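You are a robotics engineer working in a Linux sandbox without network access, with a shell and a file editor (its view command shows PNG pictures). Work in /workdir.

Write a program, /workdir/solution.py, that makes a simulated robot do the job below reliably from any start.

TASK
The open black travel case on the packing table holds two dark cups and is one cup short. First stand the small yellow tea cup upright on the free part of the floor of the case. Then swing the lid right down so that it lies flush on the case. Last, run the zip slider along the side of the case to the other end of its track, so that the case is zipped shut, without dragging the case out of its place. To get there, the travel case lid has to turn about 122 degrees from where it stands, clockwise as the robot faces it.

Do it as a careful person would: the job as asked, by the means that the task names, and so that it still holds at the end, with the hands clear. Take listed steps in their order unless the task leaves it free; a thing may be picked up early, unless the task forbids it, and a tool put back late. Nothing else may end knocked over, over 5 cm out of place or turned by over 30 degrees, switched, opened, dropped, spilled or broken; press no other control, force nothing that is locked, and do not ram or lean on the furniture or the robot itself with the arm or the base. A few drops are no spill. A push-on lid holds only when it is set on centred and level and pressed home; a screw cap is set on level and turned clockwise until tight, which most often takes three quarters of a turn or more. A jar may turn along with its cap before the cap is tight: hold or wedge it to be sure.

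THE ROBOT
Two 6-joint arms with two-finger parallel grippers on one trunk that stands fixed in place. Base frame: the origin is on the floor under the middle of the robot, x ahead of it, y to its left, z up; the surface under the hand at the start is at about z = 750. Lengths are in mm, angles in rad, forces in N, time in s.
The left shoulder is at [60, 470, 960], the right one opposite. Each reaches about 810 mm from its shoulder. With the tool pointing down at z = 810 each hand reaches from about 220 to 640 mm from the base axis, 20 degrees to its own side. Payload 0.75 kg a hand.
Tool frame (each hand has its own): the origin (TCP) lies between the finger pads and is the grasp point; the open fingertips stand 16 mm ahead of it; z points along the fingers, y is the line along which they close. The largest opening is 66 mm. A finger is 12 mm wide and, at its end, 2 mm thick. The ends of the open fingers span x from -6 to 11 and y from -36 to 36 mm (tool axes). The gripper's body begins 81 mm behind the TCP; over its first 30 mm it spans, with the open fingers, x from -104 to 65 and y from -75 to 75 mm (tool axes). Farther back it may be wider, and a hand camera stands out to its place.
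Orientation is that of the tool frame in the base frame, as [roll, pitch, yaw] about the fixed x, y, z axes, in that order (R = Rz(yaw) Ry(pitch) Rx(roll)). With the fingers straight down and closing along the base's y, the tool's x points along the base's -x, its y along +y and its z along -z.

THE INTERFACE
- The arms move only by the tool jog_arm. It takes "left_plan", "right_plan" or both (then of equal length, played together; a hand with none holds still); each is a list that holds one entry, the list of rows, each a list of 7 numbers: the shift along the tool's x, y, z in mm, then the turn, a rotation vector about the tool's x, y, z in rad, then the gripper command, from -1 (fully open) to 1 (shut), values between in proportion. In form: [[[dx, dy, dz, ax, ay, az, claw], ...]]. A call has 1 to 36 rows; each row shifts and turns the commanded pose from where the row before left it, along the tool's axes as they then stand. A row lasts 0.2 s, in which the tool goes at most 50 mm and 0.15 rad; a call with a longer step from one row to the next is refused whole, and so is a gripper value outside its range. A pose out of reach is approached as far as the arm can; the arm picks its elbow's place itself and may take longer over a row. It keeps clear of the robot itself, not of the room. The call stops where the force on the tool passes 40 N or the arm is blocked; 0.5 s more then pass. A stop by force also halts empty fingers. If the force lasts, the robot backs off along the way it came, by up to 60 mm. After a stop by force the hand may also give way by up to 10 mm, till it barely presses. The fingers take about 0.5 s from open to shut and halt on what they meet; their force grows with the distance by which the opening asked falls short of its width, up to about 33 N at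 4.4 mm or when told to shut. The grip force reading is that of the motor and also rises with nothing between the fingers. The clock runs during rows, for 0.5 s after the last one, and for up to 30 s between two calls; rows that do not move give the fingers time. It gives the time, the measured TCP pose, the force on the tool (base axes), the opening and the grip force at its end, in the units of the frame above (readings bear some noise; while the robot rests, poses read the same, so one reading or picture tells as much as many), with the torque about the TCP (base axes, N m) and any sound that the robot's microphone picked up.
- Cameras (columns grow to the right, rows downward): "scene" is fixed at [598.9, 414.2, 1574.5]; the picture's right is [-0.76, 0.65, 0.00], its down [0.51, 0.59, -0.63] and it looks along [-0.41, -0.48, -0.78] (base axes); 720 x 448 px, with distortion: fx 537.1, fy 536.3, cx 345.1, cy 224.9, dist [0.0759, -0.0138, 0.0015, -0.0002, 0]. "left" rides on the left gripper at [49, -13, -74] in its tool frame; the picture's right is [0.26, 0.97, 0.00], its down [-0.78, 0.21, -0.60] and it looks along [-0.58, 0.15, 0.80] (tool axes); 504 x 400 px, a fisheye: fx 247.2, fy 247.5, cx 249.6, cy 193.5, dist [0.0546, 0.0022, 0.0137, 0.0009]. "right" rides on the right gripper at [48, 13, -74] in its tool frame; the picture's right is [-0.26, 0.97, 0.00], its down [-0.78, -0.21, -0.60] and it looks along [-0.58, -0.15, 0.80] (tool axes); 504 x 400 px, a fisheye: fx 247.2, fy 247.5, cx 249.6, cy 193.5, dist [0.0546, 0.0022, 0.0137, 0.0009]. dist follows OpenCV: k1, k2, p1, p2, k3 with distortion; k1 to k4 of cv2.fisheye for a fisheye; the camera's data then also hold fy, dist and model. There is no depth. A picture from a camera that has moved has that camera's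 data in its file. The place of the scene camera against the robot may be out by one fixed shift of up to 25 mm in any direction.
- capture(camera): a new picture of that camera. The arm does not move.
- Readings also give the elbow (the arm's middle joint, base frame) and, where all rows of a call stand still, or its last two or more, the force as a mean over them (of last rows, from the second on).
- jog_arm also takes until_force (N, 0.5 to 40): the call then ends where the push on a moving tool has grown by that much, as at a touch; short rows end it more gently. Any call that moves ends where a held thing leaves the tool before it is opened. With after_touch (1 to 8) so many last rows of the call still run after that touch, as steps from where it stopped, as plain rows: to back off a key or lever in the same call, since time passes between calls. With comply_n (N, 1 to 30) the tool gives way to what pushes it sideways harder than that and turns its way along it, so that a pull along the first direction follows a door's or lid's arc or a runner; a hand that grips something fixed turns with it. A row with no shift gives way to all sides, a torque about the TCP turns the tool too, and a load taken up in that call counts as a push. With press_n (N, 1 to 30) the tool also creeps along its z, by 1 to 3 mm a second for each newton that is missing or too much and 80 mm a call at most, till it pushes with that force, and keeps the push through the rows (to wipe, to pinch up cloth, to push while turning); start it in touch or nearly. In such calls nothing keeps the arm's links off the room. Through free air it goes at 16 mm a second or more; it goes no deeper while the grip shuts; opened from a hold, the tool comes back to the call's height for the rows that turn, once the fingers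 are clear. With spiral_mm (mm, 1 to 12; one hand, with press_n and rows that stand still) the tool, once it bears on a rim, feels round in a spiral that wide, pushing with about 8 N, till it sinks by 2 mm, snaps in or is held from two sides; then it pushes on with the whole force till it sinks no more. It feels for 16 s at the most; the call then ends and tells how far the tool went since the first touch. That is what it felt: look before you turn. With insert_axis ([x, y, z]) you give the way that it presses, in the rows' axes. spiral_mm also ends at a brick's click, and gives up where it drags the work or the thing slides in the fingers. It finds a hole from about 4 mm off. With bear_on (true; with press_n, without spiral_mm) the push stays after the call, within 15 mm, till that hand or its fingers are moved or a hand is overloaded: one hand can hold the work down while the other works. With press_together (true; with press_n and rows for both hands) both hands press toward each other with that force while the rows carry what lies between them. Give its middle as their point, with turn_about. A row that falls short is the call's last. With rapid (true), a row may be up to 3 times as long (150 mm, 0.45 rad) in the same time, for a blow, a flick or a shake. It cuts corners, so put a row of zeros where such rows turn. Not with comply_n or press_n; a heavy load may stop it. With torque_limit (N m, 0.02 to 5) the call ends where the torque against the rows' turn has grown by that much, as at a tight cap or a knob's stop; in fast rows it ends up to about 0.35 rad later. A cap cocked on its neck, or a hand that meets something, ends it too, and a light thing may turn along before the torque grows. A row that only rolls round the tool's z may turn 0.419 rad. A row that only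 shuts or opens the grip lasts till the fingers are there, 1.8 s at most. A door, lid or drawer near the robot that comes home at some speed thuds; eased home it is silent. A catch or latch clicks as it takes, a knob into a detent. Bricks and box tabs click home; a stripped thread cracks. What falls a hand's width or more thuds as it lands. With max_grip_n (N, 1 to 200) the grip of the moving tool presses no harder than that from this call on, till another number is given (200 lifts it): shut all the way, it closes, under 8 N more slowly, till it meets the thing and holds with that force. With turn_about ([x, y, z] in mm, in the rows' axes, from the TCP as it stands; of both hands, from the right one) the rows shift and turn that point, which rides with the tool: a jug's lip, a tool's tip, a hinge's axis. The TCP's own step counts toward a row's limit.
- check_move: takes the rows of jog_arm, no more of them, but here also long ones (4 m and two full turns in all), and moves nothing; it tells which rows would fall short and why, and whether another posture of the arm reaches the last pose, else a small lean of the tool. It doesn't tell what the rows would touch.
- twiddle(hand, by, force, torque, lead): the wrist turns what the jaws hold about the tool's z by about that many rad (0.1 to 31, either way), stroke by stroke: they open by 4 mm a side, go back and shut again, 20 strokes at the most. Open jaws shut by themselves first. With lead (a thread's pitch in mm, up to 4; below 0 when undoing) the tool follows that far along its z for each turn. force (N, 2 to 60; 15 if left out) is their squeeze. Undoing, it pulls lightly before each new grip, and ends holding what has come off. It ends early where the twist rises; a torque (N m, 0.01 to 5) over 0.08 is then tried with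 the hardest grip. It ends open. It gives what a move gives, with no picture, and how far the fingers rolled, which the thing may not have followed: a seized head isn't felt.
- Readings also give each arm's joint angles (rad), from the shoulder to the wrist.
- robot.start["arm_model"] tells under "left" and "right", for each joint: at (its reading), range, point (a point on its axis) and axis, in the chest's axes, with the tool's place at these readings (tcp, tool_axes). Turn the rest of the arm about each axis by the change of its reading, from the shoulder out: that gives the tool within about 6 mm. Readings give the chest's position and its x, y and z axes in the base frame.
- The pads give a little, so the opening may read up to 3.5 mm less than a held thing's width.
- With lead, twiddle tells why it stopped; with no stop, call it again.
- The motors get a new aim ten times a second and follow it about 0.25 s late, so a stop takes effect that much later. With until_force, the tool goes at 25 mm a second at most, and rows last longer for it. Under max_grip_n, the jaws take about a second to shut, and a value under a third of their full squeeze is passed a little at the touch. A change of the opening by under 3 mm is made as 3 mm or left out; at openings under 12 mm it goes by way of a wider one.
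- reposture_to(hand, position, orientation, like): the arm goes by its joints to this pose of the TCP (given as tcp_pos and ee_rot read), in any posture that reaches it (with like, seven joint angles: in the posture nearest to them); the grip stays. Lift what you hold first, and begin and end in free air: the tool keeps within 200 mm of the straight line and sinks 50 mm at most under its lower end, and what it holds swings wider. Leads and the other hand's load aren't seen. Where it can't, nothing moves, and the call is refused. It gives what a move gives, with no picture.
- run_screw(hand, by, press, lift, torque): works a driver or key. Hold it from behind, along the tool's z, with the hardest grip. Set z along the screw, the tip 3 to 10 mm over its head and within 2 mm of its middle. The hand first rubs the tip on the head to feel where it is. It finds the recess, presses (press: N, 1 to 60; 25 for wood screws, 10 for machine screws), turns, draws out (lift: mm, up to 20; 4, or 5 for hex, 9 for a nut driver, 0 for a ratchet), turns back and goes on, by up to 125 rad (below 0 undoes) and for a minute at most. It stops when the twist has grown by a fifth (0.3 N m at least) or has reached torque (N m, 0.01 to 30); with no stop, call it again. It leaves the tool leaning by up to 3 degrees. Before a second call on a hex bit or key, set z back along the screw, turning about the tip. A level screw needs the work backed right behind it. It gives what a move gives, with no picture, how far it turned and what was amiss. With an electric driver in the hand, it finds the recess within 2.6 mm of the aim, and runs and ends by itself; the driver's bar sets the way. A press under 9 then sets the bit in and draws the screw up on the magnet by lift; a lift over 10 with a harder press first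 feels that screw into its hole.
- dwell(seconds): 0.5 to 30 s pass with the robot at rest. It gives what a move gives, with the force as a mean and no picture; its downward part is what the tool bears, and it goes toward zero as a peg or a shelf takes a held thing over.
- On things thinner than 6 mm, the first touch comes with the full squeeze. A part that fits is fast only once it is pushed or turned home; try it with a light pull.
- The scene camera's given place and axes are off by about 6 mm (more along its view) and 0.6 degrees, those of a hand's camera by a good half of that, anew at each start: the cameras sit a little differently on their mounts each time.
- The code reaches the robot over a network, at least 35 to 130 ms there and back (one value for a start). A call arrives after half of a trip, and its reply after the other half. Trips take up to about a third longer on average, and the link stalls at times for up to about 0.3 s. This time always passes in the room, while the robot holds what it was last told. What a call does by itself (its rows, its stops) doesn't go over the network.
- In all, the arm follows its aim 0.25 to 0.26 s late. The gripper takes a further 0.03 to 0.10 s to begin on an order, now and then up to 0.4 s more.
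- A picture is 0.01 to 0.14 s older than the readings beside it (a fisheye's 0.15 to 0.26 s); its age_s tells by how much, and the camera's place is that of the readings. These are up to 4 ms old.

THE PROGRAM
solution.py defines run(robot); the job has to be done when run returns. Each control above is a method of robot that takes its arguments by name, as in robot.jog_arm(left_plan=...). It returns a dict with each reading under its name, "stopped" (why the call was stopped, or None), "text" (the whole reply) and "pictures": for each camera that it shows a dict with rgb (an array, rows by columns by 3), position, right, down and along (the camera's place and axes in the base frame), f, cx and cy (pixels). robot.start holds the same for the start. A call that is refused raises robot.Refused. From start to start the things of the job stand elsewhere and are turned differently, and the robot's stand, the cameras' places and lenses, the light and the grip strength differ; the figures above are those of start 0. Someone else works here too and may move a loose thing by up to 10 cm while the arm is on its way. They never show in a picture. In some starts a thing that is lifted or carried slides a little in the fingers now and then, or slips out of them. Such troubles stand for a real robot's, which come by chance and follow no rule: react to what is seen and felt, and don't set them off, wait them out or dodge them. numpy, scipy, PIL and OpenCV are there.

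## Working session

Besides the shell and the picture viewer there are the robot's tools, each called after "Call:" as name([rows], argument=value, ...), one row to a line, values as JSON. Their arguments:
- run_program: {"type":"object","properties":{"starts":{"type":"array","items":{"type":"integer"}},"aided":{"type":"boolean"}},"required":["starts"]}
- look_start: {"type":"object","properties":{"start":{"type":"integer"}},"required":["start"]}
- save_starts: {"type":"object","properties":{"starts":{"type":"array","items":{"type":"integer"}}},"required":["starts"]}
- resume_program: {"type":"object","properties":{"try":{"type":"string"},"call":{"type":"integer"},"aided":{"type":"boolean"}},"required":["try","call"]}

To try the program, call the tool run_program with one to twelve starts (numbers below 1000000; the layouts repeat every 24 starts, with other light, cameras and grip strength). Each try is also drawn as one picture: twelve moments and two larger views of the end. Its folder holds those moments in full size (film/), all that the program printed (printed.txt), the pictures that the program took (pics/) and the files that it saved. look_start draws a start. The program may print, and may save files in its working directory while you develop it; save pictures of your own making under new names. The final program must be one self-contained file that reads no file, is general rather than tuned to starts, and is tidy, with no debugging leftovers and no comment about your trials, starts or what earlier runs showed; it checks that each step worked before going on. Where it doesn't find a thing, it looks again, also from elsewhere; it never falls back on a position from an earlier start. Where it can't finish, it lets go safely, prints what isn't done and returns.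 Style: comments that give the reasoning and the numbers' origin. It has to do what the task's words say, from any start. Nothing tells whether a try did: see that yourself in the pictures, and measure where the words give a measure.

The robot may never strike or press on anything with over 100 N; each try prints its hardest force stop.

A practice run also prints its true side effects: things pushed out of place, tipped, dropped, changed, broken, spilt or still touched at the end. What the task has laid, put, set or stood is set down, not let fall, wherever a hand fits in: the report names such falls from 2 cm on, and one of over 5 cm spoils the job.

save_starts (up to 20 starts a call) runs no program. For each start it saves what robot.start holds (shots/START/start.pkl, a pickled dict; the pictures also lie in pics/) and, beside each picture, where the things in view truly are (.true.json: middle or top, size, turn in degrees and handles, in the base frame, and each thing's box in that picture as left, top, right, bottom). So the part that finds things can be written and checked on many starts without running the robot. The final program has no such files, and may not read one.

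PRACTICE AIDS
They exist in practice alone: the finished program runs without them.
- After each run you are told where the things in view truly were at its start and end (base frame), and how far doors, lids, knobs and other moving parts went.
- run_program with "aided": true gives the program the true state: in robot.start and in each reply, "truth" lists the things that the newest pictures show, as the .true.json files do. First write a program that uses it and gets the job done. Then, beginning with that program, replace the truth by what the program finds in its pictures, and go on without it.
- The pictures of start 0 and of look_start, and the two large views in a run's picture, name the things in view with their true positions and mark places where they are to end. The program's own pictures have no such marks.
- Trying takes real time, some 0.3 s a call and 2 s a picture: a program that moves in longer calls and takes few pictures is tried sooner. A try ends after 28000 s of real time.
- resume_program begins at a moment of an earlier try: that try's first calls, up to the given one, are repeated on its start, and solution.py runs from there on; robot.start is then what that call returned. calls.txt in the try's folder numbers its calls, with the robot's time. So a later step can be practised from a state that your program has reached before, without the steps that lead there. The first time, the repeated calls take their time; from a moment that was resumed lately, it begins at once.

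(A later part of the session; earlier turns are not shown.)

View /workdir/pics/m.png

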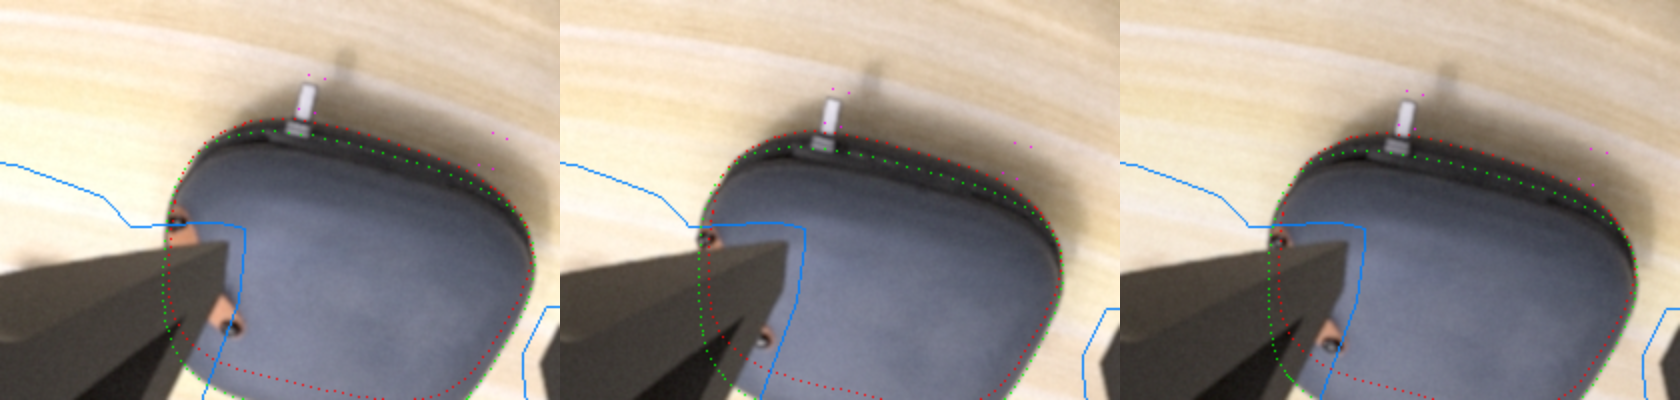

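```bash
cd /workdir; ls; ls runs 2>/dev/null | tail -5; cat src/a_head.py src/b_vision.py
```

```text
dev
pics
runs
shots
solution.py
src
start0
tools_list.py
015_start9
016_start1
017_start1
018_start1
019_start1
"""Stand the yellow tea cup in the travel case, close the lid and run the zip.

The right hand moves the cup; the left hand closes the lid and pulls the slider.
A hand truly lies some millimetres and degrees off its readings, but by nearly the
same amount in nearby postures.  So each hand measures its target with its own
camera, from close by, and then moves by its own readings.  The scene camera gives
first guesses, the case's heading and a fixed reference for whether the case moved.

Lengths are in mm; angles are in rad, or in degrees where deg() stands round them.
"""
from collections import namedtuple
from contextlib import suppress

import cv2
import numpy as np
from scipy.ndimage import map_coordinates
from scipy.spatial.transform import Rotation

deg = np.radians
UP = np.array([0., 0., 1.])
TABLE = 750.

# The case, measured from pictures.  Its frame has the origin on the table under its
# middle, the hinge on the +y side and the zip slider on the -x side.
CASE_HALF = np.array([89.3, 107.3])     # half sizes of the rim ...
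CASE_POWER = 3.47                       # ... which is a superellipse of this power
CASE_RIM = 46.
CASE_FLOOR = 5.
HINGE = np.array([0., 107.5, 47.])
# Side profiles as (height, inset from the rim); the lid's heights count from the hinge.
BASE_PROFILE = [(0, 30), (4, 10.5), (10, 7.2), (20, 3.5), (32, 1.6), (40, .6), (46, .7)]
LID_PROFILE = [(3.1, .9), (8.6, 1.7), (15.8, 4.1), (26.7, 8.9), (35.8, 15.5), (41.3, 26.4), (44.9, 55)]
LID_OPEN = deg(125)
LID_DOWN = deg(3.7)                     # where its springy hinge leaves the lid
TAB_X, TAB_Z = -106., 47.               # middle of the slider's tab: 18 long, 8 wide
TRACK = (-45., 50.)                     # y of the tab: unzipped, zipped
# Midway between the dark cups (they end at y = +8) and the wall opposite the hinge.
FREE_SPOT = np.array([0., -38., CASE_FLOOR])

# The yellow cup is a bowl, widest at its lip.
CUP_RADIUS, CUP_HEIGHT = 30., 34.
LIP_RADIUS, LIP_HEIGHT = 27.5, 33.      # crest of the bright lip


class Setback(Exception):
    """An attempt at a step has failed; the text says how."""


def unit(v):
    return v / np.linalg.norm(v, axis=-1, keepdims=True)


def turn(vector):
    """Rotation matrix of a rotation vector."""
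    return cv2.Rodrigues(np.asarray(vector, float))[0]


def turn_vector(matrix):
    return Rotation.from_matrix(matrix).as_rotvec()


def level(heading):
    """Level unit vector toward a heading."""
    return np.array([np.cos(heading), np.sin(heading), 0.])


def aim(heading, lean):
    """Tool axes with the fingers leaning from straight down toward a heading.

    The jaws close level and across the heading; the hand's camera looks along it.
    """
    return turn(UP * heading) @ turn([0, -lean, 0]) @ np.diag([-1., 1., -1.])


# ---------------------------------------------------------------- pictures

class View:
    """A picture with its camera.  Fits may turn the camera about `pivot`."""

    def __init__(self, picture):
        self.rgb = picture['rgb'].astype(np.float32)
        self.gray = cv2.GaussianBlur(self.rgb.mean(2), (0, 0), .7)
        self.focal = np.array([picture['f'], picture['fy']])
        self.middle = np.array([picture['cx'], picture['cy']])
        self.dist = picture['dist']
        self.fisheye = picture['model'] == 'fisheye'
        self.place = self.pivot = np.array(picture['position'], float)
        u, _, vt = np.linalg.svd(np.array([picture[k] for k in ('right', 'down', 'along')]).T)
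        self.axes = u @ vt
        self.hidden = np.zeros(self.gray.shape, np.uint8)
        # How far the camera may be off, in height and in angle (the scene camera's figures).
        self.doubt_z, self.doubt_turn = 12., deg(.6)

    def pose(self, error):
        R = turn(error)
        return self.pivot + R @ (self.place - self.pivot), R @ self.axes

    def project(self, points, pose=None):
        place, axes = pose or (self.place, self.axes)
        x, y, z = np.moveaxis((points - place) @ axes, -1, 0)
        k = self.dist
        # The polynomials are capped outside the field of view, where they would fold back.
        if self.fisheye:
            r = np.hypot(x, y) + 1e-9
            t = np.arctan2(r, z)
            t2 = np.minimum(t * t, 2.5)
            gain = t / r * (1 + t2 * (k[0] + t2 * (k[1] + t2 * (k[2] + t2 * k[3]))))
            u, v = x * gain, y * gain
        else:
            x, y = x / np.maximum(z, 1), y / np.maximum(z, 1)
            r2 = np.minimum(x * x + y * y, 1.5)
            gain = 1 + r2 * (k[0] + r2 * (k[1] + r2 * k[4]))
            u = x * gain + 2 * k[2] * x * y + k[3] * (r2 + 2 * x * x)
            v = y * gain + 2 * k[3] * x * y + k[2] * (r2 + 2 * y * y)
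        return np.stack([u, v], -1) * self.focal + self.middle

    def shows(self, uv):
        """Which pixels lie in the picture and aren't covered by the hand's own fingers."""
        inside = ((uv > 3) & (uv < np.array(self.gray.shape[::-1]) - 4)).all(-1)
        return inside & (sample(self.hidden, uv, 0) == 0)

    def steps(self, uv, normal, reach):
        """Offset along each normal (px) of the best dark-to-light edge, and if there is one."""
        t = np.arange(-reach - 3, reach + 3.1, .5)
        line = sample(self.gray, uv[:, None] + t[:, None] * normal[:, None])
        # A ratio over 4 px favours black-on-table edges over the soft edges of shadows.
        contrast = np.log((line[:, 10:-2] + 15) / (line[:, 2:-10] + 15))
        best = np.argmax(contrast * (1 - .3 * (t[6:-6] / (reach + 1)) ** 2), 1)
        offset = t[6:-6][best]
        rise, between = np.maximum(np.diff(line), 0) ** 2, t[1:] - .25
        for _ in range(2):
            weight = rise * np.exp(-.5 * ((between - offset[:, None]) / 1.8) ** 2)
            offset = (weight * between).sum(1) / (weight.sum(1) + 1e-9)
        return offset, contrast[np.arange(len(uv)), best] > .5

    def ridges(self, uv, normal, reach):
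        """The same for the cup's bright lip; here `normal` is one millimetre long."""
        t = np.arange(-reach - 4, reach + 4.1, .25)
        line = np.log(sample(self.gray, uv[:, None] + t[:, None] * normal[:, None]) + 15)
        # The lip, 5 mm wide, stands out well from the inside but little from the table.
        crest = sum(line[:, 16 + i:len(t) - 16 + i] for i in range(-5, 6)) / 11
        contrast = crest - .7 * line[:, 1:-31] - .3 * line[:, 31:-1]
        best = np.argmax(contrast, 1)
        return t[16:-16][best], contrast[np.arange(len(uv)), best] > .06


def sample(image, uv, order=1):
    return map_coordinates(image, [uv[..., 1], uv[..., 0]], order=order, mode='nearest')


def normals(tangent):
    return unit(np.c_[-tangent[:, 1], tangent[:, 0]])


def matched(search, predict, x, normal, reach):
    """Look for a model's outline, predict(x), in the picture, along its normals.

    Returns a function: by how much the outline for other parameters misses what was found.
    """
    uv = predict(x)
    offset, found = search(uv, normal, reach)
    across = normal / (normal ** 2).sum(1, keepdims=True)
    return lambda x: np.where(found, ((predict(x) - uv) * across).sum(1) - offset, 99)


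def fit(match, guess, doubt, reaches, start=None):
    """Fit parameters, guessed to within `doubt`, with an ever shorter search for the outline.

    match(x, reach) gives a list of matched() outlines.  Returns the parameters and, for
    each point in view, whether it agrees with the picture.
    """
    guess, doubt = np.array(guess, float), np.array(doubt, float)
    x = guess if start is None else start
    for reach in reaches:
        outlines = match(x, reach)

        def miss(x):
            return np.concatenate([outline(x) for outline in outlines]) / (.3 + reach / 6)

        for _ in range(3):      # Gauss-Newton with Cauchy weights, in units of the doubts
            r = miss(x)
            J = np.array([miss(x + d) - r for d in np.diag(doubt * 1e-3)]) * 1e3
            weighted = J / (1 + r * r / 2)
            x = x - doubt * np.linalg.solve(weighted @ J.T + np.eye(len(x)),
                                            weighted @ r + (x - guess) / doubt)
    return x, np.abs(miss(x)) < 2


def table_map(view, height, step):
    """The picture laid flat at a height over all that the arms reach: points, pixels."""
    points = np.stack(np.meshgrid(np.arange(140., 700, step), np.arange(-620., 620, step), [height],
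                                  indexing='ij'), -1)[:, :, 0]
    return points, view.project(points)


def peaks(score, count, spacing):
    """Indices of the highest local maxima above zero, best first."""
    found = np.argwhere((score > 0) & (score == cv2.dilate(score, np.ones((spacing, spacing), np.uint8))))
    return sorted(map(tuple, found), key=lambda at: -score[at])[:count]


# ---------------------------------------------------------------- the hand's own fingers

# Outline of the +y finger as its camera sees it, y counted from the pad, and two convex
# hulls that cover the finger and its linkage (tool axes; measured from pictures).
FINGER = np.array([[14.4, 15.75, -15], [8, 2.4, 16.5], [8, 0, 16.5], [-1.7, 0, 16.5], [-23.9, 6.1, -45]])
FINGER_HULLS = [
    np.array([[9, -1, 18], [9, 4, 18], [-3, -1, 18], [17, 17, -15], [-32, 5, -62], [-25, 5, -90], [28, 8, -70]]),
    np.array([[17, 17, -15], [17, 3, -15], [28, 3, -28], [28, 36, -28], [34, 3, -40], [34, 38, -40],
              [28, 8, -70], [28, 40, -70], [-25, 40, -70], [-25, 5, -90]])]


def fit_mount(view, mount, opening):
    """Where a hand's camera truly sits on the tool, from the outline of the open fingers.

    The given mount is off by more than the 3 mm that the jaws leave beside the cup.
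    Returns None if too little of the fingers shows against a light background.
    """
    points, along = [], []
    for a, b, shares in [(0, 1, np.linspace(0, .95, 12)), (2, 3, np.linspace(.25, .75, 4)),
                         (3, 4, np.linspace(.05, 1, 14))]:
        points += [FINGER[a] + s * (FINGER[b] - FINGER[a]) + [0, opening / 2, 0] for s in shares]
        along += [unit(FINGER[b] - FINGER[a])] * len(shares)
    points = np.vstack([points, np.array(points) * [1, -1, 1]])
    along = np.vstack([along, np.array(along) * [-1, 1, -1]])

    def pose(x):
        return mount[0] + x[:3], turn(x[3:]) @ mount[1]

    def pixels(x, points=points):
        return view.project(points, pose(x))

    def match(x, reach):
        return [matched(view.steps, pixels, x, normals(pixels(x, points + along) - pixels(x)), reach)]

    x, agree = fit(match, np.zeros(6), [4, 3, 4] + [deg(.3)] * 3, (18, 12, 6, 3, 2))
    return pose(x) if agree.mean() > .88 else None


def hide_fingers(view, mount, opening):
    share = np.linspace(0, 1, 5)[:, None, None, None]
    for hull in FINGER_HULLS:
        # Points between the corners too, since the fisheye bends straight edges.
        points = (share * hull[:, None] + (1 - share) * hull).reshape(-1, 3) + [0, opening / 2, 0]
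        for side in (1, -1):
            uv = view.project(points * [1, side, 1], mount)
            cv2.fillConvexPoly(view.hidden, cv2.convexHull(uv.round().astype(np.int32)), 1)
    view.hidden = cv2.dilate(view.hidden, np.ones((9, 9), np.uint8))


# ---------------------------------------------------------------- the case

class Case(namedtuple('Case', 'origin yaw lid error agree')):
    """The case as one camera sees it; `error` is how that camera is truly turned."""

    def at(self, point):
        return self.origin + np.asarray(point, float) @ turn(UP * self.yaw).T

    def local(self, point):
        return (point - self.origin) @ turn(UP * self.yaw)

    def gap(self, points):
        """About how far points are outside the rim, seen from above; below zero inside."""
        return (rim_share(self.local(points)[..., :2]) - 1) * CASE_HALF[0]


def rim_share(xy):
    """1 on the rim, 0 in the middle of the case."""
    return (np.abs(xy / CASE_HALF) ** CASE_POWER).sum(-1) ** (1 / CASE_POWER)


def shell(profile):
    t = np.linspace(0, 2 * np.pi, 72, endpoint=False)
    ring = np.c_[np.cos(t), np.sin(t)]
    ring /= rim_share(ring * CASE_HALF)[:, None]
    return np.vstack([np.c_[ring * (CASE_HALF - inset), np.full(len(t), z)] for z, inset in profile])


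BASE_SHELL = shell(BASE_PROFILE)
LID_SHELL = shell(LID_PROFILE) - [0, HINGE[1], 0]


def on_lid(points, angle):
    """Points given from the hinge, in the lid's axes, in the case's frame."""
    return HINGE + np.asarray(points, float) @ turn([-angle, 0, 0]).T


def silhouette(body, eye):
    """Points 6 mm apart on the outline of a convex body as seen from `eye`."""
    ahead = unit(body.mean(0) - eye)
    side = unit(np.cross(ahead, [1, .1, .2]))
    flat = (body - eye) @ np.c_[side, np.cross(ahead, side)] / np.maximum((body - eye) @ ahead, 1)[:, None]
    corners = cv2.convexHull(flat.astype(np.float32), returnPoints=False)[:, 0]
    loop = body[np.r_[corners, corners[0]]]
    way = np.r_[0, np.cumsum(np.linalg.norm(np.diff(loop, axis=0), axis=1))]
    return np.stack([np.interp(np.arange(0, way[-1], 6), way, c) for c in loop.T], -1)


def match_case(view, x, reach):
    """x holds the case's origin, its yaw, the lid's angle and the camera's error."""
    eye = (view.pose(x[5:])[0] - x[:3]) @ turn(UP * x[3])
    base = silhouette(BASE_SHELL, eye)
    lid = silhouette(LID_SHELL, (eye - HINGE) @ turn([-x[4], 0, 0]))

    def pixels(x):
        return view.project(x[:3] + np.vstack([base, on_lid(lid, x[4])]) @ turn(UP * x[3]).T, view.pose(x[5:]))

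    loops, normal, free = np.split(pixels(x), [len(base)]), [], []
    for loop, other in (loops, loops[::-1]):    # where one part lies before the other, there is no edge
        n = normals(np.roll(loop, -1, 0) - np.roll(loop, 1, 0))
        n *= np.sign(((loop - loop.mean(0)) * n).sum())
        behind = cv2.fillPoly(np.zeros_like(view.hidden), [other.round().astype(np.int32)], 1)
        normal.append(n)
        free.append(view.shows(loop) & view.shows(loop + 3 * n) & (sample(behind, loop + 3 * n, 0) == 0))
    free = np.concatenate(free)
    return matched(view.steps, lambda x: pixels(x)[free], x, np.vstack(normal)[free], reach)


def fit_case(views, guess, doubt_yaw):
    """Fit the dark silhouette of base and lid in views of one camera.  None unless half of it agrees."""
    x = np.r_[guess.origin, guess.yaw, guess.lid]
    x, agree = fit(lambda x, reach: [match_case(view, x, reach) for view in views], np.r_[x, 0, 0, 0],
                   [40, 40, views[0].doubt_z, doubt_yaw, deg(3)] + [views[0].doubt_turn] * 3,
                   (20, 12, 7, 4, 3, 2), np.r_[x, guess.error])
    # 50 points are 300 mm of outline, nearly half of the way round the base.
    return Case(x[:3], x[3], x[4], x[5:], agree.sum()) if agree.sum() > max(.5 * len(agree), 50) else None


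def find_case(view, lid, near=None, doubt_yaw=deg(10)):
    """Search the table for the case, or only the 15 cm round an earlier sighting."""
    step = 5.
    points, uv = table_map(view, TABLE + CASE_RIM, step)
    shown = view.shows(uv)
    if not shown.any():
        return None
    gray = sample(view.gray, uv)
    # +1 where it is black (under 0.4 of the table's brightness), -1 where light.
    black = (np.where(gray < .4 * np.percentile(gray[shown], 75), 1, -1) * shown).astype(np.float32)
    size = rim_share(np.stack(np.mgrid[-35:36, -35:36], -1) * step)
    inside, around = size < .9, (size > 1.15) & (size < 1.45)
    score = cv2.filter2D(black, -1, inside / inside.sum() - around / around.sum(), borderType=cv2.BORDER_CONSTANT)
    if near:
        score *= np.linalg.norm(points - near.at(UP * CASE_RIM), axis=-1) < 150
    # The lid is such a black patch too: the full silhouette tells them apart.
    guesses = [points[at] - UP * CASE_RIM for at in peaks(score - .4, 3, 15)] + ([near.origin] if near else [])
    cases = [fit_case([view], Case(guess, near.yaw if near else 0., lid, np.zeros(3), 0), doubt_yaw)
             for guess in guesses]
    return max(filter(None, cases), key=lambda case: case.agree, default=None)


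def find_tab(view, case):
    """The y of the slider's tab in the case's frame: a bar that sticks out over the table."""
    y = np.arange(TRACK[0] - 25, TRACK[1] + 25, .5)
    points = np.stack(np.meshgrid(TAB_X + np.arange(-6., 2.), y, [TAB_Z], indexing='ij'), -1)[:, :, 0]
    uv = view.project(case.at(points), view.pose(case.error))
    # The metal is dark or shines brightly, but it is never as warm in colour as the wood.
    red, blue = (np.log(sample(view.rgb[..., c], uv) + 15) for c in (0, 2))
    woody = np.where(view.shows(uv), red + 2 * (red - blue), np.nan).mean(0)
    bar = np.convolve(woody, np.ones(13) / 13, 'same')
    contrast = np.nan_to_num(np.minimum(bar[:-40], bar[40:]) - bar[20:-20])     # against 10 mm to each side
    if contrast.max() < .25:
        return None
    close = np.abs(np.arange(len(contrast)) - contrast.argmax()) < 12
    return np.average(y[20:-20], weights=np.maximum(contrast - contrast.max() / 2, 0) * close)


# ---------------------------------------------------------------- the cup

Cup = namedtuple('Cup', 'foot tilt')
CIRCLE = np.array([level(a) for a in np.linspace(0, 2 * np.pi, 48, endpoint=False)])


def fit_cup(view, foot):
    """Fit the circle of the cup's lip.  None unless it shows well and the inside is yellow."""

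    def pixels(x, radius=LIP_RADIUS):
        return view.project(x[:3] + UP * LIP_HEIGHT + (radius + x[5]) * CIRCLE @ turn([x[3], x[4], 0]).T)

    def match(x, reach):
        free = view.shows(pixels(x))
        outward = pixels(x, LIP_RADIUS + 1) - pixels(x)
        return [matched(view.ridges, lambda x: pixels(x)[free], x, outward[free], reach)]

    # The lip's apparent radius is doubtful by half a pixel; from afar it tells no depth.
    blur = .5 * np.linalg.norm(foot - view.place) / view.focal[0]
    x, agree = fit(match, np.r_[foot, 0, 0, 0],
                   [15, 15, view.doubt_z, view.doubt_turn, view.doubt_turn, blur], (6, 4, 2, 2))
    if agree.sum() < max(.7 * len(agree), 24):
        return None
    uv = pixels(x, 19)
    red, green, blue = (np.median(sample(c, uv[view.shows(uv)])) + 1 for c in np.moveaxis(view.rgb, -1, 0))
    # Green over blue is about 1.3 in the yellow cup, 1 in white ones and 0.8 in the dark ones.
    yellow = green > 1.1 * blue and red < 1.3 * green and green > .25 * np.percentile(view.gray, 90)
    return Cup(x[:3], np.hypot(x[3], x[4])) if yellow else None


def find_cup(view, near=None, radius=130.):
    """Search the table for the cup, or only round where it was seen or put."""
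    step = 2.
    points, uv = table_map(view, (TABLE if near is None else near[2]) + LIP_HEIGHT, step)
    light = np.log(sample(view.gray, uv) + 15).astype(np.float32)
    score = np.zeros_like(light)
    for scale in (.93, 1., 1.07):       # a camera's height is only roughly known
        total = 0
        for out in CIRCLE[::2]:
            lip, inner, outer = (np.roll(light, -np.round(out[:2] * r * scale / step).astype(int), (0, 1))
                                 for r in (LIP_RADIUS, LIP_RADIUS - 6, LIP_RADIUS + 6))
            # Capped, so that only a ring that is bright all the way round scores.
            total = total + np.clip(lip - inner, -.3, .15) + np.clip(lip - outer, -.3, .05)
        score = np.maximum(score, total / 24)
    score *= view.shows(uv)
    if near is not None:
        score *= np.linalg.norm(points[..., :2] - near[:2], axis=-1) < radius
    cups = (fit_cup(view, points[at] - UP * LIP_HEIGHT) for at in peaks(score - .05, 8, 15))
    return next(filter(None, cups), None)
```

```bash
cd /workdir; cat src/c_hand.py
```

```text
# ---------------------------------------------------------------- the arms

class Hand:
    """One arm, moved by its measured pose in the base frame."""

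    JOINTS = [0, 1, 3, 4, 5, 6]         # the model's third joint doesn't exist on these arms

    def __init__(self, robot, side, rest):
        self.robot, self.side, self.rest = robot, side, rest
        self.model = {k: np.array(v) for k, v in robot.start['arm_model'][side].items()}
        self.chest = np.array(robot.start['chest position'])
        self.shoulder = self.chest + self.model['point'][1]
        self.read(robot.start)
        camera = View(robot.start['pictures'][side])
        self.mount = self.R.T @ (camera.place - self.p), self.R.T @ camera.axes
        self.claw = -1.
        self.sync()

    def read(self, reply):
        self.p = np.array(reply[self.side + '_tcp_pos'], float)
        self.R = Rotation.from_euler('xyz', reply[self.side + '_ee_rot']).as_matrix()
        self.q = np.array(reply[self.side + '_joint angles'])[self.JOINTS]
        self.opening = reply[self.side + '_opening']

    def sync(self, command=None):
        """Take up the pose that the robot holds as its aim; rows are steps from there."""
        self.command = self.goal = command or (self.p, self.R)
        self.drag = np.zeros(6)         # the way each joint last moved, -1 to 1
        self.trim = np.zeros(3)         # what lead() has been found to miss hereabouts

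    def chain(self, q):
        """Tool pose and Jacobian at these joint angles."""
        R, shift, joints = np.eye(3), self.chest, []
        for i, angle in zip(self.JOINTS, q):
            point, axis = self.model['point'][i], self.model['axis'][i]
            joints.append((R @ point + shift, R @ axis))
            step = turn(axis * (angle - self.model['at'][i]))
            R, shift = R @ step, shift + R @ (point - step @ point)
        p = R @ self.model['tcp'] + shift
        return p, R @ self.model['tool_axes'].T, np.array([np.r_[np.cross(a, p - o), a] for o, a in joints]).T

    def solve(self, p, R, q):
        """Joint angles near q for a pose, with their Jacobian (damped Newton steps)."""
        scale = np.array([1, 1, 1, 200, 200, 200])      # the wrist is 200 mm behind the TCP
        for _ in range(60):
            at, axes, J = self.chain(q)
            miss = np.r_[p - at, turn_vector(R @ axes.T)] * scale
            A = J * scale[:, None]
            q = np.clip(q + np.linalg.solve(A.T @ A + 20 * np.eye(6), A.T @ miss), *self.model['range'][self.JOINTS].T)
            if np.linalg.norm(miss) < .5:
                return q, J
        raise Setback(f'the {self.side} hand cannot reach {p.round()}')

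    def heading(self, p):
        return np.arctan2(p[1] - self.shoulder[1], p[0] - self.shoulder[0])

    def lean_for(self, p):
        """The least lean, from 10 degrees on, that keeps the elbow well bent at p.

        The wrist reaches 606 mm; beyond 570 friction reads nearly as a force stop.
        """
        for lean in deg(np.arange(10, 40)):
            if np.linalg.norm(p - 200 * aim(self.heading(p), lean)[:, 2] - self.shoulder) < 570:
                break
        return lean

    def send(self, poses, **options):
        """Run through commanded poses, in rows under the limits of 50 mm and 0.15 rad."""
        rows, reached = [], []
        p0, R0 = self.command
        for p, R in poses:
            spin = turn_vector(R0.T @ R)
            n = int(max(np.linalg.norm(p - p0) / 48, np.linalg.norm(spin) / .14)) + 1
            for i in range(n):
                rows.append([*((p - p0) / n @ R0 @ turn(spin * i / n)), *spin / n, self.claw])
                reached.append((p0 + (p - p0) * (i + 1) / n, R0 @ turn(spin * (i + 1) / n)))
            p0, R0 = p, R
        for i in range(0, len(rows), 36):
            reply = self.robot.jog_arm(**{self.side + '_plan': [np.array(rows[i:i + 36]).tolist()]}, **options)
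            self.read(reply)
            if reply['stopped'] or 'out of reach' in reply['text']:
                self.sync()
                raise Setback(f"the {self.side} hand was stopped: {reply['stopped'] or 'out of reach'}")
            self.command = reached[i:i + 36][-1]

    def reaches(self, R, *points):
        """Whether the robot would follow this path; it won't come near its own stand."""
        rows, (p0, R0) = [], self.command
        for p in points:
            rows.append([*((p - p0) @ R0), *turn_vector(R0.T @ R), self.claw])
            p0, R0 = p, R
        return 'fall short' not in self.robot.check_move(**{self.side + '_plan': [np.array(rows).tolist()]})['text']

    def lead(self, J, drag):
        """Shift and turn by which the aim must lead the tool, for the joints' friction and sag.

        The figures (mrad) are fitted to commanded and measured poses of free moves; the
        shoulder's grow with its load.  Without them the hand sinks by 15 to 30 mm whenever
        the shoulder changes direction.
        """
        load = abs(J[2, 1]) / 430
        friction = np.array([3.2, 3 + 13.5 * load, 7.5, 3.4, 3.7, 4])
        sag = np.array([0, -21.5 * load, -4.5, 0, 0, 0])
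        return np.split(J @ (friction * drag + sag) / 1000, 2)

    def move(self, *points, R=None, step=35.):
        """Go straight through points, `step` mm a row, and turn to R on the way to the first."""
        p0, R0, drag, poses = self.p, self.goal[1], self.drag, []
        R = R0 if R is None else R
        q, _ = self.solve(p0, R0, self.q)
        for p in points:
            spin = turn_vector(R @ R0.T)
            n = int(max(np.linalg.norm(p - p0) / step, np.linalg.norm(spin) / .1)) + 1
            for share in np.arange(1, n + 1) / n:
                at, axes, before = p0 + share * (p - p0), turn(share * spin) @ R0, q
                q, J = self.solve(at, axes, q)
                drag = np.clip(drag + (q - before) / .003, -1, 1)
                shift, twist = self.lead(J, drag)
                poses.append((at + shift + self.trim, turn(twist) @ axes))
            p0, R0 = p, R
        self.goal, self.drag = (p0, R), drag
        self.send(poses)
        self.trim *= np.exp(-np.linalg.norm(poses[-1][0] - poses[0][0]) / 150)

    def settle(self, within=3., across=None):
        """Correct what the last free move has missed; `across` is a limit along the jaws' line."""
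        for _ in range(3):
            miss = self.goal[0] - self.p
            if np.linalg.norm(miss) < within and abs(miss @ self.R[:, 1]) < (across or within):
                break
            self.trim = np.clip(self.trim + .6 * miss, -10, 10)
            self.move(self.goal[0])

    def nudge(self, shift):
        """Shift the aim itself, as needed in contact, where it sets the force."""
        n = int(np.linalg.norm(shift) / 6) + 1
        self.send([(self.command[0] + shift * (i + 1) / n, self.command[1]) for i in range(n)])

    def feel_down(self, most):
        """Lower until something below holds the hand back by 7 mm, about 4 N; then ease off."""
        lead = self.command[0][2] - self.p[2]
        for _ in range(int(most / 3)):
            before = self.p[2]
            self.nudge(-3 * UP)
            if before - self.p[2] > 1.5:        # still sinking freely
                lead = self.command[0][2] - self.p[2]
            elif self.command[0][2] - self.p[2] < min(lead, 2) - 7:
                break
        self.nudge(5 * UP)

    def grip(self, opening, **options):
        self.claw = 1 - opening / 33
        self.send([self.command], **options)
        self.wait(.7)

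    def wait(self, seconds):
        self.read(self.robot.dwell(seconds=seconds))

    def go_to_rest(self):
        """A move by the joints, which also makes the robot's aim exactly known."""
        p, R = self.rest
        self.read(self.robot.reposture_to(hand=self.side, position=p.tolist(),
                                          orientation=Rotation.from_matrix(R).as_euler('xyz').tolist()))
        self.sync(self.rest)

    def look(self):
        self.wait(.5)                   # the picture is up to 0.26 s old
        view = View(self.robot.capture(camera=self.side)['pictures'][self.side])
        view.pivot, view.place, view.axes = self.p, self.p + self.R @ self.mount[0], self.R @ self.mount[1]
        view.doubt_z, view.doubt_turn = 10., deg(3)     # how far a hand lies off its readings
        hide_fingers(view, self.mount, self.opening)
        return view

    def calibrate(self):
        """Measure the camera's mount.  The fingers stay put in the picture while the hand
        turns, so each pixel's brightest value shows them free of dark things behind."""
        p, brightest = self.rest[0], 0
        for n, (swing, lean) in enumerate([(0, 5), (0, -15), (30, -5), (-30, -5), (0, 25), (30, 20)]):
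            self.move(p, R=aim(self.heading(p) + deg(swing), deg(lean)))
            view = self.look()
            view.gray = brightest = np.maximum(brightest, view.gray)
            mount = fit_mount(view, self.mount, self.opening) if n else None
            if mount:
                self.mount = mount
                break
        else:
            print(f'The {self.side} camera could not be calibrated; going on with its given mount.')
        self.move(p, R=self.rest[1])
```

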